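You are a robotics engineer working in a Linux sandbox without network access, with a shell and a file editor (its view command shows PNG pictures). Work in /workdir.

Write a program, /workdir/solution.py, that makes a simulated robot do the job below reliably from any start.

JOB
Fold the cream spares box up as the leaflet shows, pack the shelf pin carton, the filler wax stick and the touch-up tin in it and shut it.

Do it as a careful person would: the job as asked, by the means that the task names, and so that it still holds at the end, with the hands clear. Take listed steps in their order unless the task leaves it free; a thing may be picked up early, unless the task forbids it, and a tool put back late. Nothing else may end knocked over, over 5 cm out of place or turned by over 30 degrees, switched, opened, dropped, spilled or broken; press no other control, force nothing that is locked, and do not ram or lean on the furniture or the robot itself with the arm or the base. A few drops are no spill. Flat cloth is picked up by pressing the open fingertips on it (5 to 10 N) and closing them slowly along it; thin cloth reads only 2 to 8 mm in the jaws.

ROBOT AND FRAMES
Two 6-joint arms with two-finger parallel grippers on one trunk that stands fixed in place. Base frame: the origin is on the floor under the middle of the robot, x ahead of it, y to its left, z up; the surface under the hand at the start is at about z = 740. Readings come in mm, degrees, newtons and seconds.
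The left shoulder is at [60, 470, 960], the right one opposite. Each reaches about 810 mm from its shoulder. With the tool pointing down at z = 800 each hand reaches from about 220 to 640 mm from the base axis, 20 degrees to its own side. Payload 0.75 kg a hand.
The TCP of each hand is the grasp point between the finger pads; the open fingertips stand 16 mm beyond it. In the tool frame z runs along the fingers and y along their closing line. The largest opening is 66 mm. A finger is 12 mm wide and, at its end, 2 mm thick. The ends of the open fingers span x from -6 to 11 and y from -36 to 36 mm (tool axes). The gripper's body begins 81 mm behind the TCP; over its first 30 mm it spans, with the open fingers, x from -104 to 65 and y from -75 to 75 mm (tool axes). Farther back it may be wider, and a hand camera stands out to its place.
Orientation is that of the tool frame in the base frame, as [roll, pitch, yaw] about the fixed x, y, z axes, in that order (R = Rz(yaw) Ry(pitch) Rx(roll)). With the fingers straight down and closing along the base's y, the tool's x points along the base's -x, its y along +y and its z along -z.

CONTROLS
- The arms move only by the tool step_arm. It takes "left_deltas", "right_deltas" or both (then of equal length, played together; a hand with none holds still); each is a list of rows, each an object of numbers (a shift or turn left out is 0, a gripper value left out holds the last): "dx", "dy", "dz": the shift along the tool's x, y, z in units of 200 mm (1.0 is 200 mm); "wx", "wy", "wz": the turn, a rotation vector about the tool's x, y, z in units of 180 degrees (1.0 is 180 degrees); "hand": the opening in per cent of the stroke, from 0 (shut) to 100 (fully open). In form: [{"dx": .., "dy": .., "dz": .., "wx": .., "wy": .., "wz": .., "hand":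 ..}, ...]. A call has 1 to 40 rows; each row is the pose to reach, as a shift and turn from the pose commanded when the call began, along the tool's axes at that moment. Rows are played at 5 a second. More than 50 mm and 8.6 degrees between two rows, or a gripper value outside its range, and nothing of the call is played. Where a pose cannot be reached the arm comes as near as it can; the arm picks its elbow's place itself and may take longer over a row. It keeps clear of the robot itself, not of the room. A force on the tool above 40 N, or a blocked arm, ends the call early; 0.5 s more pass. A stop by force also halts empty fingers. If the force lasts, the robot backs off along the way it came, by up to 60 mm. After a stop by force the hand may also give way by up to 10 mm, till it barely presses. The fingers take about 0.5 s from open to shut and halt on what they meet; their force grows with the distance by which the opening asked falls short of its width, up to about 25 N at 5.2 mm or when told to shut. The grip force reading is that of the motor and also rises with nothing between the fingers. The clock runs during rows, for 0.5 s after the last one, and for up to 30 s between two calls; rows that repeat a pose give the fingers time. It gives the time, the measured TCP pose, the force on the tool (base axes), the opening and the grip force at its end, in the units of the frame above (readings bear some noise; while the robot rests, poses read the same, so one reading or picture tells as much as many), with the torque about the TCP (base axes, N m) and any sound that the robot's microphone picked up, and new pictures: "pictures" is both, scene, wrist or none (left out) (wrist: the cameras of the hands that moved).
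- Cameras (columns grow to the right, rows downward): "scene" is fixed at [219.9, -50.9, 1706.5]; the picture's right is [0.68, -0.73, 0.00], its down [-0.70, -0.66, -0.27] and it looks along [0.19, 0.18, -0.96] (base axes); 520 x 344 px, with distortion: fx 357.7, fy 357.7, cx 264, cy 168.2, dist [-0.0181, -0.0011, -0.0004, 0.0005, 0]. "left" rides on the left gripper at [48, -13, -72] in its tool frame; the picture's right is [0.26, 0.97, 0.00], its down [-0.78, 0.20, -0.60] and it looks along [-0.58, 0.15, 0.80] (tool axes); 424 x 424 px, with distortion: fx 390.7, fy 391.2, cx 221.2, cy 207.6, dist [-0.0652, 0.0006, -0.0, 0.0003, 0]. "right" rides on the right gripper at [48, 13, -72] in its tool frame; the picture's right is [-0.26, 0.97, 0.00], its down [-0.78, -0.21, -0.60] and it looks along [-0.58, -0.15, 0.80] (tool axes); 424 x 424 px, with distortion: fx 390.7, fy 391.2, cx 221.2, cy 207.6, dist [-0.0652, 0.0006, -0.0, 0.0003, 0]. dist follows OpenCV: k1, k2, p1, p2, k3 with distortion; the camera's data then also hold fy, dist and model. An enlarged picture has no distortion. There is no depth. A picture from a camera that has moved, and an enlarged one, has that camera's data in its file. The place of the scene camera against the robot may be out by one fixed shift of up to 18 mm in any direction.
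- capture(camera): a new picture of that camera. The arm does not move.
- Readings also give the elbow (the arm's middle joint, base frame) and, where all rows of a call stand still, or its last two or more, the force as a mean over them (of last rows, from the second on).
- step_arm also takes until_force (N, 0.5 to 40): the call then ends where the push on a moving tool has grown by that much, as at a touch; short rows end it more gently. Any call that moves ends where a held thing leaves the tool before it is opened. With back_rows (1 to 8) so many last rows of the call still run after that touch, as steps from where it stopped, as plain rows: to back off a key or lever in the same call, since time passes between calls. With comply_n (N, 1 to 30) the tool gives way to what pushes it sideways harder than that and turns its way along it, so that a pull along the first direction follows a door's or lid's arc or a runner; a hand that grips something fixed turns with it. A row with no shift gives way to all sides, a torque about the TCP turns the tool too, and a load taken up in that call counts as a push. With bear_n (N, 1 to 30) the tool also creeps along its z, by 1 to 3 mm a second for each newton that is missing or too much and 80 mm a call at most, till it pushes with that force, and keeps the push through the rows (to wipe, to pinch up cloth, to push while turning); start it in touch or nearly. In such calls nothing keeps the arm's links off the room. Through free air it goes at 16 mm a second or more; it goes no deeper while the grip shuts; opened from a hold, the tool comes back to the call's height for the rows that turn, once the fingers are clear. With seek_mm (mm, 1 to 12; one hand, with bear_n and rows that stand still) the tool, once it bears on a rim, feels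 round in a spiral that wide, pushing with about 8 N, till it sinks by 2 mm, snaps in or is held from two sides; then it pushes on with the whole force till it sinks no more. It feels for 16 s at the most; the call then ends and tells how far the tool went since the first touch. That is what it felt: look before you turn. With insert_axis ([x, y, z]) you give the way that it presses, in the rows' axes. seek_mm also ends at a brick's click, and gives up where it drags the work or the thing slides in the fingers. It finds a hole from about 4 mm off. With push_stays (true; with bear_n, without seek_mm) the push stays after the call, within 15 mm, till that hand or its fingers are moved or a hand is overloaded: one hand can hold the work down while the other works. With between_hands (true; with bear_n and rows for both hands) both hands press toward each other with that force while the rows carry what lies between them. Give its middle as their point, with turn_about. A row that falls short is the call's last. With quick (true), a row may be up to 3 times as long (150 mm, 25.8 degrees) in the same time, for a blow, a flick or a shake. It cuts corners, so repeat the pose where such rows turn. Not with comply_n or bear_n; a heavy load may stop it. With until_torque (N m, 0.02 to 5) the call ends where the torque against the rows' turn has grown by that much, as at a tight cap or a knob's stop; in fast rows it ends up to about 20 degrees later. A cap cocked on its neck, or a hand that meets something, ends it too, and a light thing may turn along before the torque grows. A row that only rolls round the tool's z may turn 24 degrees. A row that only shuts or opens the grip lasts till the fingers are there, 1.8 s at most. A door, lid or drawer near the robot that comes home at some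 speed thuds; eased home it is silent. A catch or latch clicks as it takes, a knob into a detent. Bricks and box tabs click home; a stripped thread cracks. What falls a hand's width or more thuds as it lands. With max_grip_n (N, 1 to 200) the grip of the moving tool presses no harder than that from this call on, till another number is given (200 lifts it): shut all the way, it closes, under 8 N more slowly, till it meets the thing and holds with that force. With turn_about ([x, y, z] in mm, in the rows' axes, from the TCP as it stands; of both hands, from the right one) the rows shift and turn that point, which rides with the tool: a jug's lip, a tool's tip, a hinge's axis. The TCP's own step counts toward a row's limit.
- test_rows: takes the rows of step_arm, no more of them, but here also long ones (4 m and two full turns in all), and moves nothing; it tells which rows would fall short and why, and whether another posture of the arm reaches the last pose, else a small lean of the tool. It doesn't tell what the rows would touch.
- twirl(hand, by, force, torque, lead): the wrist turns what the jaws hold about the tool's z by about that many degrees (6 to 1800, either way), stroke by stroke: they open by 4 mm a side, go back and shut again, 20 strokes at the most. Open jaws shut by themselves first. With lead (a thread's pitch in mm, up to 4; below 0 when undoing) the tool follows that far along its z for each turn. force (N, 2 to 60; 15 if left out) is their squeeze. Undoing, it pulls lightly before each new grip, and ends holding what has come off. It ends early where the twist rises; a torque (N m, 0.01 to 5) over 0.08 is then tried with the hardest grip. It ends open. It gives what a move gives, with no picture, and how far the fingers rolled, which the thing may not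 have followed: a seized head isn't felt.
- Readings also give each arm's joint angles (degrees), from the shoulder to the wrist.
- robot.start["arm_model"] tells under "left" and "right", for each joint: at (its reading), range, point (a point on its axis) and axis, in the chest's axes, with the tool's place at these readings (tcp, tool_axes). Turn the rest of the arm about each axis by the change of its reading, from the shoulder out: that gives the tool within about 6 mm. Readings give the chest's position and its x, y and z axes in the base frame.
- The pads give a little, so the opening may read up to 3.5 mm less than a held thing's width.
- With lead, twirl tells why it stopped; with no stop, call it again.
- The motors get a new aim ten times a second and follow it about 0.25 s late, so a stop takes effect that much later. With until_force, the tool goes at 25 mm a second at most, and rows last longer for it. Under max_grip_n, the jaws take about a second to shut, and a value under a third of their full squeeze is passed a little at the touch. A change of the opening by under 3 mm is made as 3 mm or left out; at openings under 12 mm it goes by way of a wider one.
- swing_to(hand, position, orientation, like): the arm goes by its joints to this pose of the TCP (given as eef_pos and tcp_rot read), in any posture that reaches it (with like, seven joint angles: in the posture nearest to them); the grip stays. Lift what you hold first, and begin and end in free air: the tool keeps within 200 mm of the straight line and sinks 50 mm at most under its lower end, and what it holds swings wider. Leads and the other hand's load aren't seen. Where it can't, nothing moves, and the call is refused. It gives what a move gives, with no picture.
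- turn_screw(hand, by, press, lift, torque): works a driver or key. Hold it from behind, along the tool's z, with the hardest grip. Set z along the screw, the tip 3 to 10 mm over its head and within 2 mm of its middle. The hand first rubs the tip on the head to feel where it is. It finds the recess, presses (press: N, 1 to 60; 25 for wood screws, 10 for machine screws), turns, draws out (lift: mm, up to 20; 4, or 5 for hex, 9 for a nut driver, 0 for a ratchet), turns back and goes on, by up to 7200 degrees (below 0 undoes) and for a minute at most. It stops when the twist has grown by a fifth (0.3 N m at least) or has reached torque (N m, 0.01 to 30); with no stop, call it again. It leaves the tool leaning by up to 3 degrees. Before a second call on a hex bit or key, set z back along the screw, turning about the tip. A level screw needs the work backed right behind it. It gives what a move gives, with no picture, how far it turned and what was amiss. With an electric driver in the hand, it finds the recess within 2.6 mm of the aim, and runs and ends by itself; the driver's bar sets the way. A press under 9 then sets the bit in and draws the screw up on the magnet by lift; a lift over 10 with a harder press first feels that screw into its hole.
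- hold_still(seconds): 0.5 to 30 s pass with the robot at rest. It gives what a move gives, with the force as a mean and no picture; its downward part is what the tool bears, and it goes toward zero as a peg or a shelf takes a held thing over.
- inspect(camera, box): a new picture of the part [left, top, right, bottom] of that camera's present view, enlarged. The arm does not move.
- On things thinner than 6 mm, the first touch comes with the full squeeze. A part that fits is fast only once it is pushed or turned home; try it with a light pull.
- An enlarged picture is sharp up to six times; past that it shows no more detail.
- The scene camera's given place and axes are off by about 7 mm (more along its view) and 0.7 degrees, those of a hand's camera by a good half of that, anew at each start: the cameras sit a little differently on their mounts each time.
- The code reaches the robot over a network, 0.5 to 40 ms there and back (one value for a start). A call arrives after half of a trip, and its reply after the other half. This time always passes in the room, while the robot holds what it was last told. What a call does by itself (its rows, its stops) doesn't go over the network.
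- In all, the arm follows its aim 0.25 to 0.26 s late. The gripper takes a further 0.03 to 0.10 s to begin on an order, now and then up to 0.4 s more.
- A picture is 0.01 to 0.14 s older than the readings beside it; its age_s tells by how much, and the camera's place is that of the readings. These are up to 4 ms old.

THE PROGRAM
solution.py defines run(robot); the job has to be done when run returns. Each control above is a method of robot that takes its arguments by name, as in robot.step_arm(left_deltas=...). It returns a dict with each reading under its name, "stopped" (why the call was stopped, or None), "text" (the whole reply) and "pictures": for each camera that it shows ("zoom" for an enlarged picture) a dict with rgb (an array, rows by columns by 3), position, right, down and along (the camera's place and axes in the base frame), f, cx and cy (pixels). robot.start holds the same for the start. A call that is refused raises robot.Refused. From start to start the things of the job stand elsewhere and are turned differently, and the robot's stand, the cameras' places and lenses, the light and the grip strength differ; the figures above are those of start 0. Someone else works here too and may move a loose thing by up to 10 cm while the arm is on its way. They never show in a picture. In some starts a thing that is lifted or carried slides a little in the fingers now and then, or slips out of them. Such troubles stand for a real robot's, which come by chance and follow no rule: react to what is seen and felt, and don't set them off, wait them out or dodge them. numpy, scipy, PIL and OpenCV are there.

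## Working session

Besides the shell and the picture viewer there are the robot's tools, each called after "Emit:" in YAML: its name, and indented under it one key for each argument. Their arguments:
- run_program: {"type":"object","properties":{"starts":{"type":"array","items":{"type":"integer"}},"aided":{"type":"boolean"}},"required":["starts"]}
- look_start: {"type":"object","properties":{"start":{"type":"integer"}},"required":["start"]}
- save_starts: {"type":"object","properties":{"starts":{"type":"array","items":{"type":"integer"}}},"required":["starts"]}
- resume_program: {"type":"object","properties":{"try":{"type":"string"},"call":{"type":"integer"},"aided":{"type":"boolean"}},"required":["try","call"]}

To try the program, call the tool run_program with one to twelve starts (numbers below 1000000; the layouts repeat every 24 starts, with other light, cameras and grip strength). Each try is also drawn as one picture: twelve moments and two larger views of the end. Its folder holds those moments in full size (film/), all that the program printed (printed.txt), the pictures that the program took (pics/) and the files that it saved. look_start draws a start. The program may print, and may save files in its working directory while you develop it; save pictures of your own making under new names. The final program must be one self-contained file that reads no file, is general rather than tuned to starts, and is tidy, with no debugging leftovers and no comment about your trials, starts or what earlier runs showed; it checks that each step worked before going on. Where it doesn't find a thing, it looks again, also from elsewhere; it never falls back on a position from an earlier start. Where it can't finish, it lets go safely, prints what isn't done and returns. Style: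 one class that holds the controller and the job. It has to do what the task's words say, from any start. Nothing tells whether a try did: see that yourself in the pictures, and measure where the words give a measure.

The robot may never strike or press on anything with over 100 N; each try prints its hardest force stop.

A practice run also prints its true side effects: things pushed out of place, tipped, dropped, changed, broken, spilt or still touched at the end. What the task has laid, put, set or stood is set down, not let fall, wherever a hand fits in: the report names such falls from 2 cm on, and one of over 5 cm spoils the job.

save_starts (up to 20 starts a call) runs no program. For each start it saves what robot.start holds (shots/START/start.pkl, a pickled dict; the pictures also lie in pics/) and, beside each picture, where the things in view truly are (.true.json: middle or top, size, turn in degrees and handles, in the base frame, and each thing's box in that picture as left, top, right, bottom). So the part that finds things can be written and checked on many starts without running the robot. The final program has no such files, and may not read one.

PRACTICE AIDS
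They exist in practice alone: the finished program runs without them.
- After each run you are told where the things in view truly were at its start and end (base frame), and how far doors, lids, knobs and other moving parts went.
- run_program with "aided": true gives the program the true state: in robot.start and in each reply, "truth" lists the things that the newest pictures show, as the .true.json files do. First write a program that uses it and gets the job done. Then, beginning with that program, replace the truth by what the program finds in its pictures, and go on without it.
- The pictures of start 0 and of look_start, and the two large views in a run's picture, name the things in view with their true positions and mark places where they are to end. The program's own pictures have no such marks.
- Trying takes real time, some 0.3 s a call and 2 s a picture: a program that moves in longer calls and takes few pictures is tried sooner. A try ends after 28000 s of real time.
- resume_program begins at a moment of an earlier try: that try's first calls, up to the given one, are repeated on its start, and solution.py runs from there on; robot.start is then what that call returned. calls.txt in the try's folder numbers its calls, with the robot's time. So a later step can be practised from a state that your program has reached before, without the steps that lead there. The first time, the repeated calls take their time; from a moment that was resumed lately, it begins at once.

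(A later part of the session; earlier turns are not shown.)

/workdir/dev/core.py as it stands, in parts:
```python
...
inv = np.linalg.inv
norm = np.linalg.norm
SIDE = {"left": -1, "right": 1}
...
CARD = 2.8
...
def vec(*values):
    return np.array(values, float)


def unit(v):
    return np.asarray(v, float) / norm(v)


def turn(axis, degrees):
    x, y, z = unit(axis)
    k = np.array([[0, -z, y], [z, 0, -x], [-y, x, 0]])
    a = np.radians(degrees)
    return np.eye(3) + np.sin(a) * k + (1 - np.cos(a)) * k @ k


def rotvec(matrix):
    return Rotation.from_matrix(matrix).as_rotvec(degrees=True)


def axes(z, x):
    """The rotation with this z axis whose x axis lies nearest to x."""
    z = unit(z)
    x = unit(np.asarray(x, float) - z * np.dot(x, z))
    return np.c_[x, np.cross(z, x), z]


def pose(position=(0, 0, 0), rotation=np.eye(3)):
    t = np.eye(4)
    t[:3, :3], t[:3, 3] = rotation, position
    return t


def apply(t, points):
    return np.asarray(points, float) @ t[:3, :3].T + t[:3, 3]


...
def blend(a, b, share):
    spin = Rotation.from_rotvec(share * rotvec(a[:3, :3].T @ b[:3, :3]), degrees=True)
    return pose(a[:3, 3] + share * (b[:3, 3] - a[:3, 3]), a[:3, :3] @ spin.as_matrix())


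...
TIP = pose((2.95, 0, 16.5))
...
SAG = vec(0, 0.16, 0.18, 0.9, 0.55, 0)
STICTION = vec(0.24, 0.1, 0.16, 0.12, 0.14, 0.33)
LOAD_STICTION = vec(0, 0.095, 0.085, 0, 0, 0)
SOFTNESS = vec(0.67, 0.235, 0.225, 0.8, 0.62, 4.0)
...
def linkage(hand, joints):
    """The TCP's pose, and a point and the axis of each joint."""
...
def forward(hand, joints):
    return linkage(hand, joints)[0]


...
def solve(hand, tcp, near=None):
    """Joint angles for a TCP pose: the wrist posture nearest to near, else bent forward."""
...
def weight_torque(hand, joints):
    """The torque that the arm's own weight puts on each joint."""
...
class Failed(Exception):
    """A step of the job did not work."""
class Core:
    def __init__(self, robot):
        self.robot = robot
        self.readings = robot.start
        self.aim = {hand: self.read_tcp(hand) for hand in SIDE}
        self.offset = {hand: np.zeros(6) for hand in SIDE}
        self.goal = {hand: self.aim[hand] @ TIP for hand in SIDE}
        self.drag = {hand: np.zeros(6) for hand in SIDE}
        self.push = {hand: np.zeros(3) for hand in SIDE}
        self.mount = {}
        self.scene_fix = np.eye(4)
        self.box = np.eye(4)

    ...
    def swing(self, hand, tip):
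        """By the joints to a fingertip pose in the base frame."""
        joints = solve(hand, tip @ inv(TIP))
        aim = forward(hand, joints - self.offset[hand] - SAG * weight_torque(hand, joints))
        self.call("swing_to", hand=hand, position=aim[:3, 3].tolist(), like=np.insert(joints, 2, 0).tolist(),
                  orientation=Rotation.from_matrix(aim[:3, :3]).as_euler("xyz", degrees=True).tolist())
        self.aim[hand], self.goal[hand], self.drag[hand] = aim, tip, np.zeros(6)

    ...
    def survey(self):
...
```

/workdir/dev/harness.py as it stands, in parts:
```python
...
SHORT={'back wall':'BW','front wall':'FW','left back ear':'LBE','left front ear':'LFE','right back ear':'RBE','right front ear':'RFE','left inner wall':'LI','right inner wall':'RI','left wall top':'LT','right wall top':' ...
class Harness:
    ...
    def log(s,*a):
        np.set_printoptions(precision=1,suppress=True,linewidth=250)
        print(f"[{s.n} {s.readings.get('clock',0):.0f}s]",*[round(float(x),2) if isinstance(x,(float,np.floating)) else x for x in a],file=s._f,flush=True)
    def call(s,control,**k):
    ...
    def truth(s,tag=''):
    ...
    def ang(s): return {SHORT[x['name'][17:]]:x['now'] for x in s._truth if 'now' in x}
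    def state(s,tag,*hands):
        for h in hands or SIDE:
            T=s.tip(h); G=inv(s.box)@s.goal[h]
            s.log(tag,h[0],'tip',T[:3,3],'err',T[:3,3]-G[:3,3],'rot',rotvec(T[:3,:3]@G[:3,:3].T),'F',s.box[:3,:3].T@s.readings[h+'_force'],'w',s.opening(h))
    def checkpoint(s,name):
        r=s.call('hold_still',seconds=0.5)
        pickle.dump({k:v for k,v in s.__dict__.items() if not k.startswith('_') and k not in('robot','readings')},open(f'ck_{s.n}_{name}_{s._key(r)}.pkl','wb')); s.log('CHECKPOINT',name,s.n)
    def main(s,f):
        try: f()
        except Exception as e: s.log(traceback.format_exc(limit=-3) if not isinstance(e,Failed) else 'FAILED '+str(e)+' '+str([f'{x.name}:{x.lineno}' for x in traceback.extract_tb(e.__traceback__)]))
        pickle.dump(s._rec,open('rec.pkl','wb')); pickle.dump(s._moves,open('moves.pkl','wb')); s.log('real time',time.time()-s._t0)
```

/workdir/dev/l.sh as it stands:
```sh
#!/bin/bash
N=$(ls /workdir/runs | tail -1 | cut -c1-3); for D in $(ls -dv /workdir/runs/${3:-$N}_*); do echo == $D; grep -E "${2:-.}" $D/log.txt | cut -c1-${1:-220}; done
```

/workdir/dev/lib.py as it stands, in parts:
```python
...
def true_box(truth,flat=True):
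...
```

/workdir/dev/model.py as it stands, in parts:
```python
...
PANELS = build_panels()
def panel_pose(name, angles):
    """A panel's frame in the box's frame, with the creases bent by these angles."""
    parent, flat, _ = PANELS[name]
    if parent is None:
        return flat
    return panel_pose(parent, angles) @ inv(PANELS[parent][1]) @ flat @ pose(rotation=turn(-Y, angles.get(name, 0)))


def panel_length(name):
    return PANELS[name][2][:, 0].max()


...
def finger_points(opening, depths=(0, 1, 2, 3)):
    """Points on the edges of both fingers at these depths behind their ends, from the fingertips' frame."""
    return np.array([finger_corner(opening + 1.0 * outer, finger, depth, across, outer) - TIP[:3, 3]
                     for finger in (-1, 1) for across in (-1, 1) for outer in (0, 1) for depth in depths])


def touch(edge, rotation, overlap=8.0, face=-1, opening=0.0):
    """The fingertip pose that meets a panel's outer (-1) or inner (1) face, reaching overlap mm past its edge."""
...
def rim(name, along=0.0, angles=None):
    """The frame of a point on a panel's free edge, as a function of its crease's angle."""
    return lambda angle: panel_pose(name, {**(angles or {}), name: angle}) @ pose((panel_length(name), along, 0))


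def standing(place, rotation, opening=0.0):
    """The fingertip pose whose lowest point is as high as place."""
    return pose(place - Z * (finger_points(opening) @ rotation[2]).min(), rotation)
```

Emit:
run_program:
  starts: [18,42,66,90,114,138]
  aided: true

```text
start 18: the program ran to its end; ended at 153 s after 51 calls; force stops 0; side effects: sp box back is still touched; picture: runs/022_start18/film.png
truly, at the start (base frame, mm): cream spares box middle [371.0, -6.0, 741.0], turned -90.0 degrees; shelf pin carton middle [312.0, 276.0, 749.0], turned -107.0 degrees; cream spares box inside top [375.0, -6.0, 743.0], turned -90.0 degrees; filler wax stick middle [486.0, 245.0, 748.0], turned 90.0 degrees; touch-up tin middle [296.0, -285.0, 750.0], turned 113.0 degrees; cream spares box left front ear middle [288.0, 108.0, 741.0], turned to -0.0 degrees (shut 90.0, open 0.0); cream spares box left wall top middle [371.0, 152.0, 741.0], turned to 0.0 degrees (shut 90.0, open 0.0); cream spares box left outer wall middle [371.0, 118.0, 741.0], turned to -0.0 degrees (shut 90.0, open 0.0); cream spares box left inner wall middle [371.0, 185.0, 741.0], turned to 0.0 degrees (shut 90.0, open 0.0); cream spares box left back ear middle [454.0, 107.0, 741.0], turned to 0.0 degrees (shut 90.0, open 0.0); cream spares box front wall middle [286.0, -6.0, 741.0], turned to 0.0 degrees (shut 90.0, open 0.0); cream spares box right front ear middle [287.0, -119.0, 741.0], turned to -0.0 degrees (shut 90.0, open 0.0); cream spares box right outer wall middle [370.0, -130.0, 741.0], turned to -0.0 degrees (shut 90.0, open 0.0); cream spares box back wall middle [455.0, -6.0, 741.0], turned to -0.0 degrees (shut 90.0, open 0.0); cream spares box right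 wall top middle [370.0, -164.0, 741.0], turned to 0.0 degrees (shut 90.0, open 0.0); cream spares box left lid wing middle [539.0, 98.0, 741.0], turned to 0.0 degrees (shut 90.0, open 0.0)
truly, at the end (base frame, mm): cream spares box middle [372.0, -4.0, 742.0], turned -90.0 degrees; shelf pin carton middle [312.0, 276.0, 749.0], turned -107.0 degrees; cream spares box inside top [376.0, -4.0, 743.0], turned -90.0 degrees; filler wax stick middle [486.0, 245.0, 748.0], turned 90.0 degrees; touch-up tin middle [296.0, -285.0, 750.0], turned 113.0 degrees; cream spares box right back ear middle [455.0, -118.0, 742.0], turned to 0.0 degrees (shut 90.0, open 0.0); cream spares box left back ear middle [456.0, 101.0, 760.0], turned to 50.7 degrees (shut 90.0, open 0.0); cream spares box back wall middle [457.0, -4.0, 741.0], turned to -0.0 degrees (shut 90.0, open 0.0); cream spares box right lid wing middle [540.0, -109.0, 742.0], turned to 0.0 degrees (shut 90.0, open 0.0); cream spares box right outer wall middle [372.0, -128.0, 742.0], turned to 0.0 degrees (shut 90.0, open 0.0); cream spares box left wall top middle [373.0, 154.0, 742.0], turned to -0.0 degrees (shut 90.0, open 0.0); cream spares box left outer wall middle [372.0, 120.0, 742.0], turned to -0.0 degrees (shut 90.0, open 0.0); cream spares box left lid wing middle [540.0, 100.0, 742.0], turned to 0.0 degrees (shut 90.0, open 0.0); cream spares box left inner wall middle [373.0, 187.0, 742.0], turned to -0.0 degrees (shut 90.0, open 0.0); cream spares box lid middle [540.0, -4.0, 741.0], turned to 0.0 degrees (shut 90.0, open 0.0); cream spares box right wall top middle [372.0, -162.0, 742.0], turned to -0.0 degrees (shut 90.0, open 0.0)
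truly, parts that move: cream spares box left front ear turns from 90 (shut) to 0 (open) degrees: -0 at the start, -0 to -0 on the way, -0 at the end; cream spares box left wall top turns from 90 (shut) to 0 (open) degrees: 0 at the start, 0 to 0 on the way, -0 at the end; cream spares box left outer wall turns from 90 (shut) to 0 (open) degrees: -0 at the start, -0 to -0 on the way, -0 at the end; cream spares box left inner wall turns from 90 (shut) to 0 (open) degrees: 0 at the start, 0 to 0 on the way, -0 at the end; cream spares box left back ear turns from 90 (shut) to 0 (open) degrees: 0 at the start, 0 to 87.6 on the way, 50.7 at the end; cream spares box front wall turns from 90 (shut) to 0 (open) degrees: 0 at the start, 0 to 0 on the way, -0 at the end; cream spares box right front ear turns from 90 (shut) to 0 (open) degrees: -0 at the start, -0 to -0 on the way, 0 at the end; cream spares box right outer wall turns from 90 (shut) to 0 (open) degrees: -0 at the start, -0 to -0 on the way, 0 at the end

start 42: the program ran to its end; ended at 112 s after 56 calls; force stops 0; side effects: sp box back is still touched; picture: runs/022_start42/film.png
truly, at the start (base frame, mm): cream spares box middle [371.0, -6.0, 741.0], turned -90.0 degrees; shelf pin carton middle [312.0, 276.0, 749.0], turned -107.0 degrees; cream spares box inside top [375.0, -6.0, 743.0], turned -90.0 degrees; filler wax stick middle [486.0, 245.0, 748.0], turned 90.0 degrees; touch-up tin middle [296.0, -285.0, 750.0], turned 113.0 degrees; cream spares box right outer wall middle [370.0, -130.0, 741.0], turned to -0.0 degrees (shut 90.0, open 0.0); cream spares box right front ear middle [287.0, -119.0, 741.0], turned to -0.0 degrees (shut 90.0, open 0.0); cream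 spares box right wall top middle [370.0, -164.0, 741.0], turned to 0.0 degrees (shut 90.0, open 0.0); cream spares box front wall middle [286.0, -6.0, 741.0], turned to 0.0 degrees (shut 90.0, open 0.0); cream spares box left inner wall middle [371.0, 185.0, 741.0], turned to 0.0 degrees (shut 90.0, open 0.0); cream spares box right back ear middle [453.0, -120.0, 741.0], turned to 0.0 degrees (shut 90.0, open 0.0); cream spares box right inner wall middle [370.0, -197.0, 741.0], turned to 0.0 degrees (shut 90.0, open 0.0); cream spares box left wall top middle [371.0, 152.0, 741.0], turned to 0.0 degrees (shut 90.0, open 0.0); cream spares box back wall middle [455.0, -6.0, 741.0], turned to -0.0 degrees (shut 90.0, open 0.0); cream spares box left outer wall middle [371.0, 118.0, 741.0], turned to -0.0 degrees (shut 90.0, open 0.0); cream spares box left front ear middle [288.0, 108.0, 741.0], turned to -0.0 degrees (shut 90.0, open 0.0)
truly, at the end (base frame, mm): cream spares box middle [372.0, -5.0, 742.0], turned -90.0 degrees; shelf pin carton middle [312.0, 276.0, 749.0], turned -107.0 degrees; cream spares box inside top [376.0, -5.0, 743.0], turned -90.0 degrees; filler wax stick middle [486.0, 245.0, 748.0], turned 90.0 degrees; touch-up tin middle [296.0, -285.0, 750.0], turned 113.0 degrees; cream spares box right back ear middle [455.0, -118.0, 742.0], turned to 0.0 degrees (shut 90.0, open 0.0); cream spares box left back ear middle [455.0, 90.0, 765.0], turned to 79.4 degrees (shut 90.0, open 0.0); cream spares box back wall middle [457.0, -5.0, 741.0], turned to -0.0 degrees (shut 90.0, open 0.0); cream spares box right lid wing middle [540.0, -109.0, 742.0], turned to 0.0 degrees (shut 90.0, open 0.0); cream spares box right outer wall middle [372.0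, -129.0, 742.0], turned to 0.0 degrees (shut 90.0, open 0.0); cream spares box left outer wall middle [372.0, 119.0, 742.0], turned to -0.0 degrees (shut 90.0, open 0.0); cream spares box left lid wing middle [540.0, 100.0, 742.0], turned to 0.0 degrees (shut 90.0, open 0.0); cream spares box lid middle [540.0, -5.0, 741.0], turned to 0.0 degrees (shut 90.0, open 0.0); cream spares box left wall top middle [372.0, 153.0, 742.0], turned to -0.0 degrees (shut 90.0, open 0.0); cream spares box right wall top middle [372.0, -162.0, 742.0], turned to -0.0 degrees (shut 90.0, open 0.0); cream spares box left inner wall middle [372.0, 187.0, 742.0], turned to -0.0 degrees (shut 90.0, open 0.0)
truly, parts that move: cream spares box right outer wall turns from 90 (shut) to 0 (open) degrees: -0 at the start, -0 to -0 on the way, 0 at the end; cream spares box right front ear turns from 90 (shut) to 0 (open) degrees: -0 at the start, -0 to -0 on the way, 0 at the end; cream spares box right wall top turns from 90 (shut) to 0 (open) degrees: 0 at the start, 0 to 0 on the way, -0 at the end; cream spares box front wall turns from 90 (shut) to 0 (open) degrees: 0 at the start, 0 to 0 on the way, -0 at the end; cream spares box left inner wall turns from 90 (shut) to 0 (open) degrees: 0 at the start, 0 to 0 on the way, -0 at the end; cream spares box right back ear turns from 90 (shut) to 0 (open) degrees: 0 at the start, 0 to 0 on the way, 0 at the end; cream spares box right inner wall turns from 90 (shut) to 0 (open) degrees: 0 at the start, 0 to 0 on the way, -0 at the end; cream spares box left wall top turns from 90 (shut) to 0 (open) degrees: 0 at the start, 0 to 0 on the way, -0 at the end

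start 66: the program ran to its end; ended at 110 s after 53 calls; force stops 0; side effects: sp box back is still touched; picture: runs/022_start66/film.png
truly, at the start (base frame, mm): cream spares box middle [371.0, -6.0, 741.0], turned -90.0 degrees; shelf pin carton middle [312.0, 276.0, 749.0], turned -107.0 degrees; cream spares box inside top [375.0, -6.0, 743.0], turned -90.0 degrees; filler wax stick middle [486.0, 245.0, 748.0], turned 90.0 degrees; touch-up tin middle [296.0, -285.0, 750.0], turned 113.0 degrees; cream spares box right outer wall middle [370.0, -130.0, 741.0], turned to -0.0 degrees (shut 90.0, open 0.0); cream spares box right front ear middle [287.0, -119.0, 741.0], turned to -0.0 degrees (shut 90.0, open 0.0); cream spares box right wall top middle [370.0, -164.0, 741.0], turned to 0.0 degrees (shut 90.0, open 0.0); cream spares box front wall middle [286.0, -6.0, 741.0], turned to 0.0 degrees (shut 90.0, open 0.0); cream spares box right back ear middle [453.0, -120.0, 741.0], turned to 0.0 degrees (shut 90.0, open 0.0); cream spares box right inner wall middle [370.0, -197.0, 741.0], turned to 0.0 degrees (shut 90.0, open 0.0); cream spares box back wall middle [455.0, -6.0, 741.0], turned to -0.0 degrees (shut 90.0, open 0.0); cream spares box left front ear middle [288.0, 108.0, 741.0], turned to -0.0 degrees (shut 90.0, open 0.0); cream spares box left outer wall middle [371.0, 118.0, 741.0], turned to -0.0 degrees (shut 90.0, open 0.0); cream spares box right lid wing middle [538.0, -111.0, 741.0], turned to 0.0 degrees (shut 90.0, open 0.0); cream spares box lid middle [538.0, -7.0, 741.0], turned to -0.0 degrees (shut 90.0, open 0.0)
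truly, at the end (base frame, mm): cream spares box middle [372.0, -5.0, 742.0], turned -90.0 degrees; shelf pin carton middle [312.0, 276.0, 749.0], turned -107.0 degrees; cream spares box inside top [376.0, -5.0, 743.0], turned -90.0 degrees; filler wax stick middle [486.0, 245.0, 748.0], turned 90.0 degrees; touch-up tin middle [296.0, -285.0, 750.0], turned 113.0 degrees; cream spares box right back ear middle [455.0, -118.0, 742.0], turned to 0.0 degrees (shut 90.0, open 0.0); cream spares box left back ear middle [455.0, 80.0, 765.0], turned to 102.7 degrees (shut 90.0, open 0.0); cream spares box back wall middle [457.0, -5.0, 741.0], turned to -0.0 degrees (shut 90.0, open 0.0); cream spares box right lid wing middle [540.0, -109.0, 742.0], turned to 0.0 degrees (shut 90.0, open 0.0); cream spares box right outer wall middle [372.0, -129.0, 742.0], turned to 0.0 degrees (shut 90.0, open 0.0); cream spares box left lid wing middle [540.0, 100.0, 742.0], turned to 0.0 degrees (shut 90.0, open 0.0); cream spares box lid middle [540.0, -5.0, 741.0], turned to 0.0 degrees (shut 90.0, open 0.0); cream spares box left outer wall middle [372.0, 119.0, 742.0], turned to -0.0 degrees (shut 90.0, open 0.0); cream spares box right wall top middle [372.0, -163.0, 742.0], turned to -0.0 degrees (shut 90.0, open 0.0); cream spares box left wall top middle [372.0, 153.0, 742.0], turned to -0.0 degrees (shut 90.0, open 0.0); cream spares box right inner wall middle [372.0, -196.0, 742.0], turned to -0.0 degrees (shut 90.0, open 0.0)
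truly, parts that move: cream spares box right outer wall turns from 90 (shut) to 0 (open) degrees: -0 at the start, -0 to -0 on the way, 0 at the end; cream spares box right front ear turns from 90 (shut) to 0 (open) degrees: -0 at the start, -0 to -0 on the way, 0 at the end; cream spares box right wall top turns from 90 (shut) to 0 (open) degrees: 0 at the start, 0 to 0 on the way, -0 at the end; cream spares box front wall turns from 90 (shut) to 0 (open) degrees: 0 at the start, 0 to 0 on the way, -0 at the end; cream spares box right back ear turns from 90 (shut) to 0 (open) degrees: 0 at the start, 0 to 0 on the way, 0 at the end; cream spares box right inner wall turns from 90 (shut) to 0 (open) degrees: 0 at the start, 0 to 0 on the way, -0 at the end; cream spares box back wall turns from 90 (shut) to 0 (open) degrees: -0 at the start, -0 to -0 on the way, -0 at the end; cream spares box left front ear turns from 90 (shut) to 0 (open) degrees: -0 at the start, -0 to -0 on the way, -0 at the end

start 90: the program ran to its end; ended at 81 s after 54 calls; force stops 0; side effects: sp box back is still touched; picture: runs/022_start90/film.png
truly, at the start (base frame, mm): cream spares box middle [371.0, -6.0, 741.0], turned -90.0 degrees; shelf pin carton middle [312.0, 276.0, 749.0], turned -107.0 degrees; cream spares box inside top [375.0, -6.0, 743.0], turned -90.0 degrees; filler wax stick middle [486.0, 245.0, 748.0], turned 90.0 degrees; touch-up tin middle [296.0, -285.0, 750.0], turned 113.0 degrees; cream spares box left inner wall middle [371.0, 185.0, 741.0], turned to 0.0 degrees (shut 90.0, open 0.0); cream spares box left wall top middle [371.0, 152.0, 741.0], turned to 0.0 degrees (shut 90.0, open 0.0); cream spares box left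 outer wall middle [371.0, 118.0, 741.0], turned to -0.0 degrees (shut 90.0, open 0.0); cream spares box right outer wall middle [370.0, -130.0, 741.0], turned to -0.0 degrees (shut 90.0, open 0.0); cream spares box right front ear middle [287.0, -119.0, 741.0], turned to -0.0 degrees (shut 90.0, open 0.0); cream spares box left front ear middle [288.0, 108.0, 741.0], turned to -0.0 degrees (shut 90.0, open 0.0); cream spares box right wall top middle [370.0, -164.0, 741.0], turned to 0.0 degrees (shut 90.0, open 0.0); cream spares box left back ear middle [454.0, 107.0, 741.0], turned to 0.0 degrees (shut 90.0, open 0.0); cream spares box right inner wall middle [370.0, -197.0, 741.0], turned to 0.0 degrees (shut 90.0, open 0.0); cream spares box right back ear middle [453.0, -120.0, 741.0], turned to 0.0 degrees (shut 90.0, open 0.0); cream spares box front wall middle [286.0, -6.0, 741.0], turned to 0.0 degrees (shut 90.0, open 0.0)
truly, at the end (base frame, mm): cream spares box middle [373.0, -4.0, 742.0], turned -91.0 degrees; shelf pin carton middle [312.0, 276.0, 749.0], turned -107.0 degrees; cream spares box inside top [377.0, -4.0, 743.0], turned -91.0 degrees; filler wax stick middle [486.0, 245.0, 748.0], turned 90.0 degrees; touch-up tin middle [296.0, -285.0, 750.0], turned 113.0 degrees; cream spares box right back ear middle [454.0, -119.0, 742.0], turned to 0.0 degrees (shut 90.0, open 0.0); cream spares box left back ear middle [458.0, 92.0, 764.0], turned to 70.4 degrees (shut 90.0, open 0.0); cream spares box back wall middle [458.0, -5.0, 741.0], turned to -0.0 degrees (shut 90.0, open 0.0); cream spares box right lid wing middle [539.0, -111.0, 742.0], turned to 0.0 degrees (shut 90.0, open 0.0); cream spares box left wall top middle [376.0, 154.0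, 742.0], turned to -0.0 degrees (shut 90.0, open 0.0); cream spares box right outer wall middle [371.0, -128.0, 742.0], turned to 0.0 degrees (shut 90.0, open 0.0); cream spares box left outer wall middle [375.0, 120.0, 742.0], turned to -0.0 degrees (shut 90.0, open 0.0); cream spares box left inner wall middle [377.0, 187.0, 742.0], turned to -0.0 degrees (shut 90.0, open 0.0); cream spares box left lid wing middle [543.0, 97.0, 742.0], turned to 0.0 degrees (shut 90.0, open 0.0); cream spares box lid middle [541.0, -7.0, 741.0], turned to 0.0 degrees (shut 90.0, open 0.0); cream spares box right wall top middle [370.0, -162.0, 742.0], turned to -0.0 degrees (shut 90.0, open 0.0)
truly, parts that move: cream spares box left inner wall turns from 90 (shut) to 0 (open) degrees: 0 at the start, 0 to 0 on the way, -0 at the end; cream spares box left wall top turns from 90 (shut) to 0 (open) degrees: 0 at the start, 0 to 0 on the way, -0 at the end; cream spares box left outer wall turns from 90 (shut) to 0 (open) degrees: -0 at the start, -0 to -0 on the way, -0 at the end; cream spares box right outer wall turns from 90 (shut) to 0 (open) degrees: -0 at the start, -0 to -0 on the way, 0 at the end; cream spares box right front ear turns from 90 (shut) to 0 (open) degrees: -0 at the start, -0 to -0 on the way, 0 at the end; cream spares box left front ear turns from 90 (shut) to 0 (open) degrees: -0 at the start, -0 to -0 on the way, -0 at the end; cream spares box right wall top turns from 90 (shut) to 0 (open) degrees: 0 at the start, 0 to 0 on the way, -0 at the end; cream spares box left back ear turns from 90 (shut) to 0 (open) degrees: 0 at the start, 0 to 153.6 on the way, 70.4 at the end

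start 114: the program ran to its end; ended at 79 s after 66 calls; force stops 0; side effects: sp box is still touched; picture: runs/022_start114/film.png
truly, at the start (base frame, mm): cream spares box middle [371.0, -6.0, 741.0], turned -90.0 degrees; shelf pin carton middle [312.0, 276.0, 749.0], turned -107.0 degrees; cream spares box inside top [375.0, -6.0, 743.0], turned -90.0 degrees; filler wax stick middle [486.0, 245.0, 748.0], turned 90.0 degrees; touch-up tin middle [296.0, -285.0, 750.0], turned 113.0 degrees; cream spares box left wall top middle [371.0, 152.0, 741.0], turned to 0.0 degrees (shut 90.0, open 0.0); cream spares box left inner wall middle [371.0, 185.0, 741.0], turned to 0.0 degrees (shut 90.0, open 0.0); cream spares box left outer wall middle [371.0, 118.0, 741.0], turned to -0.0 degrees (shut 90.0, open 0.0); cream spares box left back ear middle [454.0, 107.0, 741.0], turned to 0.0 degrees (shut 90.0, open 0.0); cream spares box left front ear middle [288.0, 108.0, 741.0], turned to -0.0 degrees (shut 90.0, open 0.0); cream spares box left lid wing middle [539.0, 98.0, 741.0], turned to 0.0 degrees (shut 90.0, open 0.0); cream spares box right front ear middle [287.0, -119.0, 741.0], turned to -0.0 degrees (shut 90.0, open 0.0); cream spares box back wall middle [455.0, -6.0, 741.0], turned to -0.0 degrees (shut 90.0, open 0.0); cream spares box front wall middle [286.0, -6.0, 741.0], turned to 0.0 degrees (shut 90.0, open 0.0); cream spares box right outer wall middle [370.0, -130.0, 741.0], turned to -0.0 degrees (shut 90.0, open 0.0); cream spares box right wall top middle [370.0, -164.0, 741.0], turned to 0.0 degrees (shut 90.0, open 0.0)
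truly, at the end (base frame, mm): cream spares box middle [412.0, -3.0, 741.0], turned -98.0 degrees; shelf pin carton middle [312.0, 276.0, 749.0], turned -107.0 degrees; cream spares box inside top [416.0, -3.0, 743.0], turned -98.0 degrees; filler wax stick middle [492.0, 245.0, 748.0], turned 101.0 degrees; touch-up tin middle [296.0, -285.0, 750.0], turned 113.0 degrees; cream spares box back wall middle [496.0, -14.0, 742.0], turned to 0.0 degrees (shut 90.0, open 0.0); cream spares box front wall middle [329.0, 8.0, 742.0], turned to 0.0 degrees (shut 90.0, open 0.0); cream spares box right back ear middle [479.0, -127.0, 742.0], turned to 0.1 degrees (shut 90.0, open 0.0); cream spares box right outer wall middle [395.0, -126.0, 742.0], turned to 0.0 degrees (shut 90.0, open 0.0); cream spares box left front ear middle [345.0, 121.0, 742.0], turned to 0.0 degrees (shut 90.0, open 0.0); cream spares box right wall top middle [391.0, -159.0, 742.0], turned to 0.2 degrees (shut 90.0, open 0.0); cream spares box right front ear middle [314.0, -104.0, 742.0], turned to 0.0 degrees (shut 90.0, open 0.0); cream spares box lid middle [578.0, -26.0, 742.0], turned to 0.0 degrees (shut 90.0, open 0.0); cream spares box right lid wing middle [564.0, -129.0, 742.0], turned to 0.0 degrees (shut 90.0, open 0.0); cream spares box right inner wall middle [386.0, -192.0, 742.0], turned to 0.0 degrees (shut 90.0, open 0.0); cream spares box left back ear middle [510.0, 99.0, 742.0], turned to 0.1 degrees (shut 90.0, open 0.0)
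truly, parts that move: cream spares box left wall top turns from 90 (shut) to 0 (open) degrees: 0 at the start, 0 to 0.2 on the way, 0.2 at the end; cream spares box left inner wall turns from 90 (shut) to 0 (open) degrees: 0 at the start, 0 to 0 on the way, -0 at the end; cream spares box left outer wall turns from 90 (shut) to 0 (open) degrees: -0 at the start, -0 to 0.1 on the way, 0.1 at the end; cream spares box left back ear turns from 90 (shut) to 0 (open) degrees: 0 at the start, 0 to 0.1 on the way, 0.1 at the end; cream spares box left front ear turns from 90 (shut) to 0 (open) degrees: -0 at the start, -0 to -0 on the way, 0 at the end; cream spares box left lid wing turns from 90 (shut) to 0 (open) degrees: 0 at the start, 0 to 0 on the way, 0 at the end; cream spares box right front ear turns from 90 (shut) to 0 (open) degrees: -0 at the start, -0 to -0 on the way, 0 at the end; cream spares box back wall turns from 90 (shut) to 0 (open) degrees: -0 at the start, -0 to -0 on the way, 0 at the end

start 138: the program ran to its end; ended at 80 s after 66 calls; force stops 0; side effects: sp box is still touched; picture: runs/022_start138/film.png
truly, at the start (base frame, mm): cream spares box middle [371.0, -6.0, 741.0], turned -90.0 degrees; shelf pin carton middle [312.0, 277.0, 749.0], turned -107.0 degrees; cream spares box inside top [375.0, -6.0, 743.0], turned -90.0 degrees; filler wax stick middle [486.0, 245.0, 748.0], turned 90.0 degrees; touch-up tin middle [296.0, -285.0, 750.0], turned 113.0 degrees; cream spares box right outer wall middle [370.0, -130.0, 741.0], turned to -0.0 degrees (shut 90.0, open 0.0); cream spares box left inner wall middle [371.0, 185.0, 741.0], turned to 0.0 degrees (shut 90.0, open 0.0); cream spares box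 left wall top middle [371.0, 152.0, 741.0], turned to 0.0 degrees (shut 90.0, open 0.0); cream spares box right front ear middle [287.0, -119.0, 741.0], turned to -0.0 degrees (shut 90.0, open 0.0); cream spares box left outer wall middle [371.0, 118.0, 741.0], turned to -0.0 degrees (shut 90.0, open 0.0); cream spares box right wall top middle [370.0, -164.0, 741.0], turned to 0.0 degrees (shut 90.0, open 0.0); cream spares box front wall middle [286.0, -6.0, 741.0], turned to 0.0 degrees (shut 90.0, open 0.0); cream spares box right back ear middle [453.0, -120.0, 741.0], turned to 0.0 degrees (shut 90.0, open 0.0); cream spares box right inner wall middle [370.0, -197.0, 741.0], turned to 0.0 degrees (shut 90.0, open 0.0); cream spares box left front ear middle [288.0, 108.0, 741.0], turned to -0.0 degrees (shut 90.0, open 0.0); cream spares box left back ear middle [454.0, 108.0, 741.0], turned to 0.0 degrees (shut 90.0, open 0.0)
truly, at the end (base frame, mm): cream spares box middle [412.0, -2.0, 741.0], turned -101.0 degrees; shelf pin carton middle [312.0, 277.0, 749.0], turned -107.0 degrees; cream spares box inside top [416.0, -3.0, 743.0], turned -101.0 degrees; filler wax stick middle [493.0, 246.0, 748.0], turned 102.0 degrees; touch-up tin middle [296.0, -285.0, 750.0], turned 113.0 degrees; cream spares box back wall middle [495.0, -17.0, 742.0], turned to 0.0 degrees (shut 90.0, open 0.0); cream spares box front wall middle [329.0, 14.0, 742.0], turned to 0.0 degrees (shut 90.0, open 0.0); cream spares box right outer wall middle [389.0, -124.0, 742.0], turned to 0.0 degrees (shut 90.0, open 0.0); cream spares box right back ear middle [473.0, -129.0, 742.0], turned to 0.1 degrees (shut 90.0, open 0.0); cream spares box left front ear middle [351.0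, 125.0, 742.0], turned to 0.0 degrees (shut 90.0, open 0.0); cream spares box right wall top middle [383.0, -157.0, 742.0], turned to 0.2 degrees (shut 90.0, open 0.0); cream spares box right front ear middle [309.0, -98.0, 742.0], turned to 0.0 degrees (shut 90.0, open 0.0); cream spares box lid middle [577.0, -33.0, 742.0], turned to 0.0 degrees (shut 90.0, open 0.0); cream spares box right lid wing middle [558.0, -135.0, 742.0], turned to 0.0 degrees (shut 90.0, open 0.0); cream spares box right inner wall middle [377.0, -190.0, 742.0], turned to -0.0 degrees (shut 90.0, open 0.0); cream spares box left back ear middle [515.0, 95.0, 742.0], turned to 0.0 degrees (shut 90.0, open 0.0)
truly, parts that move: cream spares box right outer wall turns from 90 (shut) to 0 (open) degrees: -0 at the start, -0 to -0 on the way, 0 at the end; cream spares box left inner wall turns from 90 (shut) to 0 (open) degrees: 0 at the start, 0 to 0 on the way, -0 at the end; cream spares box left wall top turns from 90 (shut) to 0 (open) degrees: 0 at the start, 0 to 0.2 on the way, 0.2 at the end; cream spares box right front ear turns from 90 (shut) to 0 (open) degrees: -0 at the start, -0 to -0 on the way, 0 at the end; cream spares box left outer wall turns from 90 (shut) to 0 (open) degrees: -0 at the start, -0 to 0.1 on the way, 0.1 at the end; cream spares box right wall top turns from 90 (shut) to 0 (open) degrees: 0 at the start, 0 to 0.2 on the way, 0.2 at the end; cream spares box front wall turns from 90 (shut) to 0 (open) degrees: 0 at the start, 0 to 0 on the way, 0 at the end; cream spares box right back ear turns from 90 (shut) to 0 (open) degrees: 0 at the start, 0 to 0.1 on the way, 0.1 at the end
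```

```bash
cd /workdir && dev/l.sh 170 'at |rele|held|FAIL|Error|real|text|STOP|REF|over|drag'
```

```text
== /workdir/runs/022_start18
[40 49s] pry over 0.29 [-2.6  1.7 -3.6]
[41 50s] released True 12.5
[44 55s] at 90 87.3 dwell 30
[45 86s]    held 87.3
[46 87s] released 50.5
[48 90s] at 90 87.6 dwell 60
[49 121s]    held 87.6
[50 151s]    held 87.6
[51 152s] released 50.7
[51 152s] real time 184.17
== /workdir/runs/022_start42
[40 48s] pry over 0.43 [-3.5  1.4 -4.8]
[41 49s] released True 12.2
[44 55s] at 135 133.5 dwell 0
[45 57s] released 66.7
[47 60s] at 135 134.7 dwell 0
[48 62s] released 69.9
[50 65s] at 135 132.5 dwell 10
[51 76s]    held 132.7
[52 77s] released 77.8
[54 80s] at 135 134.0 dwell 30
[55 111s]    held 134.1
[56 112s] released 79.4
[56 112s] real time 125.72
== /workdir/runs/022_start66
[40 48s] pry over 0.03 [-2.8  1.2 -3.3]
[41 50s] released True 13.6
[44 56s] at 170 169.6 dwell 0
[45 59s] released 86.2
[47 62s] at 170 169.8 dwell 10
[48 73s]    held 169.8
[49 75s] released 102.0
[51 78s] at 170 170.1 dwell 30
[52 109s]    held 170.2
[53 110s] released 102.7
[53 110s] real time 120.23
== /workdir/runs/022_start90
[40 47s] pry over 0.17 [-3.3  1.1 -4.2]
[41 49s] released True 12.1
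[44 55s] at 155 153.5 dwell 5
[45 61s]    held 153.6
[46 63s] released 89.7
[47 66s] back at 79.7 80.6
[48 67s] released 80.3
[49 70s] back at 69.7 70.7
[50 71s] released 71.8
[51 74s] back at 54.7 57.6
[52 76s] released 71.8
[53 79s] back at 39.7 43.2
[54 81s] released 70.4
[54 81s] real time 91.69
== /workdir/runs/022_start114
[39 45s] TRUTH dragged  | box err [ 0.9 -8.6] 0.13 tilt 0 z 741.0
[43 50s] TRUTH dragged  | box err [-0.4 -3.8] -0.16 tilt 0 z 742.0
[52 62s] pry over 18.49 [-12.4  17.9  -7.4]
[53 64s] released False 0.0
[58 70s] pry over 16.93 [-12.3  17.   -6.1]
[59 71s] released False 0.0
[64 77s] pry over 16.67 [-13.3  16.9  -5.8]
[65 79s] released False 0.0
AssertionError
[66 79s] real time 95.95
== /workdir/runs/022_start138
[39 46s] TRUTH dragged  | box err [ -0.6 -13.1] 0.02 tilt 0 z 741.0
[43 50s] TRUTH dragged  | box err [-1.  -8.7] 0.16 tilt 0 z 742.0
[52 63s] pry over 18.55 [-12.4  18.8  -6.5]
[53 64s] released False 0.0
[58 70s] pry over 16.34 [-11.3  17.4  -4.7]
[59 72s] released False 0.0
[64 78s] pry over 15.4 [-11.1  16.5  -4.3]
[65 79s] released False 0.0
AssertionError
[66 80s] real time 97.06
```

```bash
cd /workdir
cat > dev/motion.py <<'E'
from core import *


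def point(heading, elevation, roll=0.0):
    """Tool axes: fingers pointing along heading (degrees from u) and down by elevation; at roll 0 the camera is underneath."""
    return turn(Z, heading) @ turn(Y, elevation - 90) @ axes(-Z, -X) @ turn(Z, roll)


def lean(hand, heading, elevation, roll=0.0):
    """Tool axes as point gives them for the left hand, mirrored for the right."""
    return point(heading, elevation, roll) if hand == "left" else point(180 - heading, elevation, -roll)


class Motion(Core):
    def play(self, paths, **options):
        """Plays rows of (fingertip pose, push, opening) in the base frame, allowing for the joints' give."""
        count = max(len(path) for path in paths.values())
        for first in range(0, count, 40):
            rows, ends = {}, {}
            for hand, path in paths.items():
                joints = solve(hand, self.goal[hand] @ inv(TIP), self.joints(hand) + self.offset[hand])
                drag, rows[hand + "_deltas"] = self.drag[hand], []
                for i in range(first, min(first + 40, count)):
                    tip, push, grip = path[min(i, len(path) - 1)]
                    before, joints = joints, solve(hand, tip @ inv(TIP), joints)
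                    weight = weight_torque(hand, joints)
                    stiction = STICTION + LOAD_STICTION * abs(weight)
                    drag = np.clip(drag + 4 * (joints - before), -stiction, stiction)
                    _, points, joint_axes = linkage(hand, joints)
                    load = (joint_axes * np.cross(tip[:3, 3] - points, push / 1000)).sum(1)
                    aim = forward(hand, joints - self.offset[hand] - SAG * weight + drag + SOFTNESS * load)
                    step = inv(self.aim[hand]) @ aim
                    values = np.r_[step[:3, 3] / 200, rotvec(step[:3, :3]) / 180, np.clip(grip / 0.66, 0, 100)]
                    rows[hand + "_deltas"].append(dict(zip(("dx", "dy", "dz", "wx", "wy", "wz", "hand"), values.tolist())))
                    ends[hand] = aim, tip, drag, push, grip
            reply = self.call("step_arm", **rows, **options)
            for hand, end in ends.items():
                self.aim[hand], self.goal[hand], self.drag[hand], self.push[hand], self.grip[hand] = end
            if reply["stopped"] or "out of reach" in reply["text"]:
                raise Failed("stopped")
        return reply

    def line(self, hand, *waypoints, speed=150.0, grip=None, push=None):
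        """Rows through waypoints in the box's frame; grip and push hold one value for all or one for each."""
        rows = [(self.goal[hand], self.push[hand], self.grip[hand] if grip is None or np.ndim(grip) else grip)]
        pushes = np.broadcast_to(rows[0][1] if push is None else np.array(push) @ self.box[:3, :3].T, (len(waypoints), 3))
        grips = np.broadcast_to(rows[0][2] if grip is None else grip, len(waypoints))
        for waypoint, force, opening in zip(waypoints, pushes, grips):
            (a, pushed, opened), b = rows[-1], self.box @ waypoint
            count = max(5 * norm(b[:3, 3] - a[:3, 3]) / speed, norm(rotvec(a[:3, :3].T @ b[:3, :3])) / 7,
                        norm(force - pushed) / 2.5, 1)
            for share in np.linspace(0, 1, int(np.ceil(count - 1e-6)) + 1)[1:]:
                rows.append((blend(a, b, share), pushed + share * (force - pushed), opened + share * (opening - opened)))
        return rows[1:]

    def move(self, hand, *waypoints, speed=150.0, grip=None, push=None, **options):
        return self.play({hand: self.line(hand, *waypoints, speed=speed, grip=grip, push=push)}, **options)

    def at(self, hand):
        return inv(self.box) @ self.goal[hand]

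    def shift(self, hand, step=(0, 0, 0), **options):
        return self.move(hand, pose(step) @ self.at(hand), **options)

    def wait(self, seconds):
        self.call("hold_still", seconds=seconds)
E
sed -i 's/        self.mount = {}/        self.grip = {hand: 66.0 for hand in SIDE}\n        self.mount = {}/' dev/core.py
cat >> dev/model.py <<'E'


def crease_force(name, angle, lever):
    """About how hard a flap pushes back, lever mm from its crease, while it is being folded."""
    outline = PANELS[name][2]
    return 0.0204 * np.ptp(outline[outline[:, 0] < 1, 1]) * (0.45 * angle + 15) / lever
E
cat > dev/fold.py <<'E'
from motion import *
from model import *

OTHER = {"left": "right", "right": "left"}


class Fold(Motion):
    def hover(self, hand, tip, height=110):
        """Rises, then swings to a place above this pose."""
        now = self.at(hand)
        if now[2, 3] < height - 5:
            self.shift(hand, (height - now[2, 3]) * Z)
        self.swing(hand, self.box @ pose((*tip[:2, 3], height), tip[:3, :3]))

    def press(self, hand, place, rotation, force=15.0):
        """Holds the card down with the shut fingertips."""
        tip = standing(place, rotation)
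        self.hover(hand, tip)
        self.move(hand, pose(10 * Z) @ tip, grip=0)
        self.move(hand, tip, tip, speed=20, push=[0 * Z, -force * Z])

    def unpress(self, hand):
        self.move(hand, self.at(hand), pose(10 * Z) @ self.at(hand), push=0 * Z, speed=40)

    def drag_to(self, x, spot):
        """Slides the blank under both hands till it lies square, x mm ahead of the robot."""
        target = pose((x, 0, self.box[2, 3]), turn(Z, -90))
        tips = {}
        for hand, g in SIDE.items():
            rotation = self.box[:3, :3].T @ target[:3, :3] @ lean(hand, 20, 60)
            self.press(hand, vec(g * spot[0], spot[1], CARD), rotation, 3)
            tips[hand] = self.at(hand)
        gap = inv(self.box) @ target
        count = int(max(norm(apply(gap, tip[:3, 3]) - tip[:3, 3]) for tip in tips.values()) / 12) + 2
        paths = {}
        for hand, tip in tips.items():
            way = [pose(apply(blend(np.eye(4), gap, s), tip[:3, 3]), tip[:3, :3]) for s in np.linspace(0, 1, count)]
            pull = 2.5 * unit(way[-1][:3, 3] - way[-2][:3, 3])
            paths[hand] = self.line(hand, *way, way[-1], push=pull - 3 * Z)
        self.play(paths)
        self.play({hand: self.line(hand, self.at(hand), pose(15 * Z) @ self.at(hand), push=0 * Z) for hand in SIDE})
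        self.box = target

    def pry(self, hand, edge, rotation, opening, top=45, force=10.0):
        """Raises a flat flap by friction on its edge; edge(angle) is the frame of that edge, x outward."""
        points = finger_points(opening) @ rotation.T
        points = points[points[:, 2] < points[:, 2].min() + CARD]
        ahead = points @ edge(0)[:3, 0]
        contact = points[ahead < ahead.min() + 0.3].mean(0)
        contact[2] = points[:, 2].min() + CARD / 2

        def place(angle, out, up=0.0):
            return pose(apply(edge(angle), (out, 0, 0)) - contact + up * Z, rotation)

        self.move(hand, place(0, 10, 25), place(0, 8, 7), grip=opening)
        self.move(hand, place(0, 5, 1), place(0, 3), speed=15)
        sink = np.clip(self.tip(hand)[2, 3] - place(0, 3)[2, 3], -0.5, 2.5)
        self.move(hand, place(0, -1.5, -sink), speed=12)
        self.shift(hand, push=-force * edge(0)[:3, 0])
        self.log("pry", sink, self.tip(hand)[:3, 3] - place(0, 0)[:3, 3])
        angles = np.linspace(0, top, int(top / 8) + 1)[1:]
        self.move(hand, *[place(a, -1.5) for a in angles], push=[-force * edge(a)[:3, 0] for a in angles])
        overshoot = (place(top, 0) - self.tip(hand))[:3, 3] @ edge(top)[:3, 0]
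        self.log("pry over", overshoot, self.tip(hand)[:3, 3] - place(top, 0)[:3, 3])
        self.truth()
        self.move(hand, place(top, 0), place(top, 12), push=0 * Z, speed=40)
        return overshoot < 5

    def sweep(self, hand, name, edge, rotation, start, top, dwell=8.0):
        """Folds a raised flap on to top with the shut fingertips, holds it there and lets it spring back."""
        lever = panel_length(name) - 9

        def place(angle, out=0.0):
            tip = touch(edge(angle) @ pose(out * X), rotation(angle), 10)
            tip[2, 3] = max(tip[2, 3], standing(Z, rotation(angle))[2, 3])
            return tip

        def force(angle, share=1.0):
            return edge(angle)[:3, :3] @ vec(-3 if angle < 50 else 0, 0, crease_force(name, angle, lever)) * share

        self.move(hand, place(start - 6, 18), grip=0)
        self.move(hand, place(start - 6), place(start), speed=50)
        angles = np.linspace(start, top, int((top - start) / 9) + 1)
        self.move(hand, *map(place, angles), push=[force(a) for a in angles])
        self.truth("top")
        self.state("top", hand)
        self.wait(dwell)
        angles = np.linspace(top, 0.45 * top, int(top / 20) + 1)
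        self.move(hand, *map(place, angles), push=[force(a, max(2 * a / top - 1.3, 0)) for a in angles])
        self.truth("sprung")

    def raise_flap(self, hand, name, edge, rotation, opening, top=45):
        self.hover(hand, pose(edge(0)[:3, 3], rotation), 80)
        for _ in range(3):
            self.locate()
            if self.pry(hand, edge, rotation, opening, top):
                return
        raise Failed(f"the {name} would not lift")

    def crease_back_ear(self, hand):
        name, holder = hand + " back ear", OTHER[hand]
        edge, rotation = rim(name, 25 * SIDE[hand]), lean(hand, 0, 70, -90)
        self.press(holder, vec(55 * SIDE[holder], 80, CARD), lean(holder, 30, 70) if hand == "right" else lean(holder, 10, 55))
        self.raise_flap(hand, name, edge, rotation, 25)
        self.sweep(hand, name, edge, lambda a: lean(hand, 0, 60, -90), self.angle(name), 170)
        self.unpress(holder)

    def ear_grip(self, wall, tilt):
        ear = panel_pose("right back ear", {"back wall": wall, "right back ear": 90})
        return pose(apply(ear, (36, 27, 0)), turn(X, tilt) @ axes(-Z, Y))

    def lift_back_wall(self, top, tilt):
        """Stands the back wall up by its right ear, and keeps hold of it."""
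        start = self.angle("back wall")
        tip = self.ear_grip(start, tilt)
        self.hover("right", pose(-70 * tip[:3, 2]) @ tip)
        self.move("right", pose(-35 * tip[:3, 2]) @ tip, grip=36)
        self.move("right", tip, speed=60)
        self.state("ear", "right")
        self.shift("right", grip=0)
        angles = np.linspace(start, top, int((top - start) / 7) + 1)
        tips = [self.ear_grip(a, tilt) for a in angles]
        self.move("right", *tips, push=[crease_force("back wall", a, 45) * unit(np.cross(X, tip[:3, 3] - 54 * Y))
                                        for a, tip in zip(angles, tips)])
        self.truth("raised")
        self.state("raised", "right")

    def crease_back_wall(self):
        self.press("left", vec(-10, 20, CARD), lean("left", 0, 50))
        self.locate()
        self.lift_back_wall(72, 5)
        self.wait(5)
        self.move("right", *[self.ear_grip(a, 5) for a in (64, 56, 48, 40)], push=0 * Z)
        self.shift("right", grip=30)
        self.unpress("left")

    def crease_front_wall(self):
        edge = rim("front wall", -25)
        self.press("right", vec(-10, 44, CARD), lean("right", 0, 45))
        self.raise_flap("left", "front wall", edge, turn(Y, -12) @ point(90, 85, 0), 0, 64)
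        self.sweep("left", "front wall", rim("front wall", -40), lambda a: lean("left", 15, 50, -90), self.angle("front wall"), 174)

    def crease_front_ear(self, hand):
        name = hand + " front ear"
        edge = rim(name, -18 * SIDE[hand], {"front wall": 90})

        def rotation(angle):
            return turn(np.cross(edge(angle)[:3, 2], Z), 22) @ lean(hand, 45, 90)

        self.hover(hand, touch(edge(-15), rotation(-6)), 90)
        self.sweep(hand, name, edge, rotation, -5, 172)
        self.shift(hand, 70 * Z)
E
cat > solution.py <<'E'
import sys,os; sys.path.insert(0,'/workdir/dev')
from harness import *
from fold import *
class J(Harness,Fold):
    def locate(s): s.truth('locate'); s.box=s.true_box.copy()
    def angle(s,name): return s.ang().get(SHORT[name])
    def go(s):
        if not s.resumed: s.survey(); s.truth(); s.checkpoint('cal')
        s.drag_to(290,(115,80)); s.locate()
        s.crease_back_ear('left'); s.checkpoint('ear1')
        s.crease_back_ear('right'); s.checkpoint('ear2')
        s.crease_back_wall(); s.locate(); s.checkpoint('back')
        s.drag_to(385,(150,0)); s.locate(); s.checkpoint('drag')
        s.crease_front_wall(); s.checkpoint('front')
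        s.unpress('right'); s.press('right',vec(110,20,CARD),lean('right',10,50)); s.locate()
        s.crease_front_ear('left'); s.unpress('right');s.press('left',vec(-130,20,CARD),lean('left',10,50)); s.locate()
        s.crease_front_ear('right'); s.checkpoint('ears')
def run(robot):
    j=J(robot); j.main(j.go)
E
```

```text
(no output)
```

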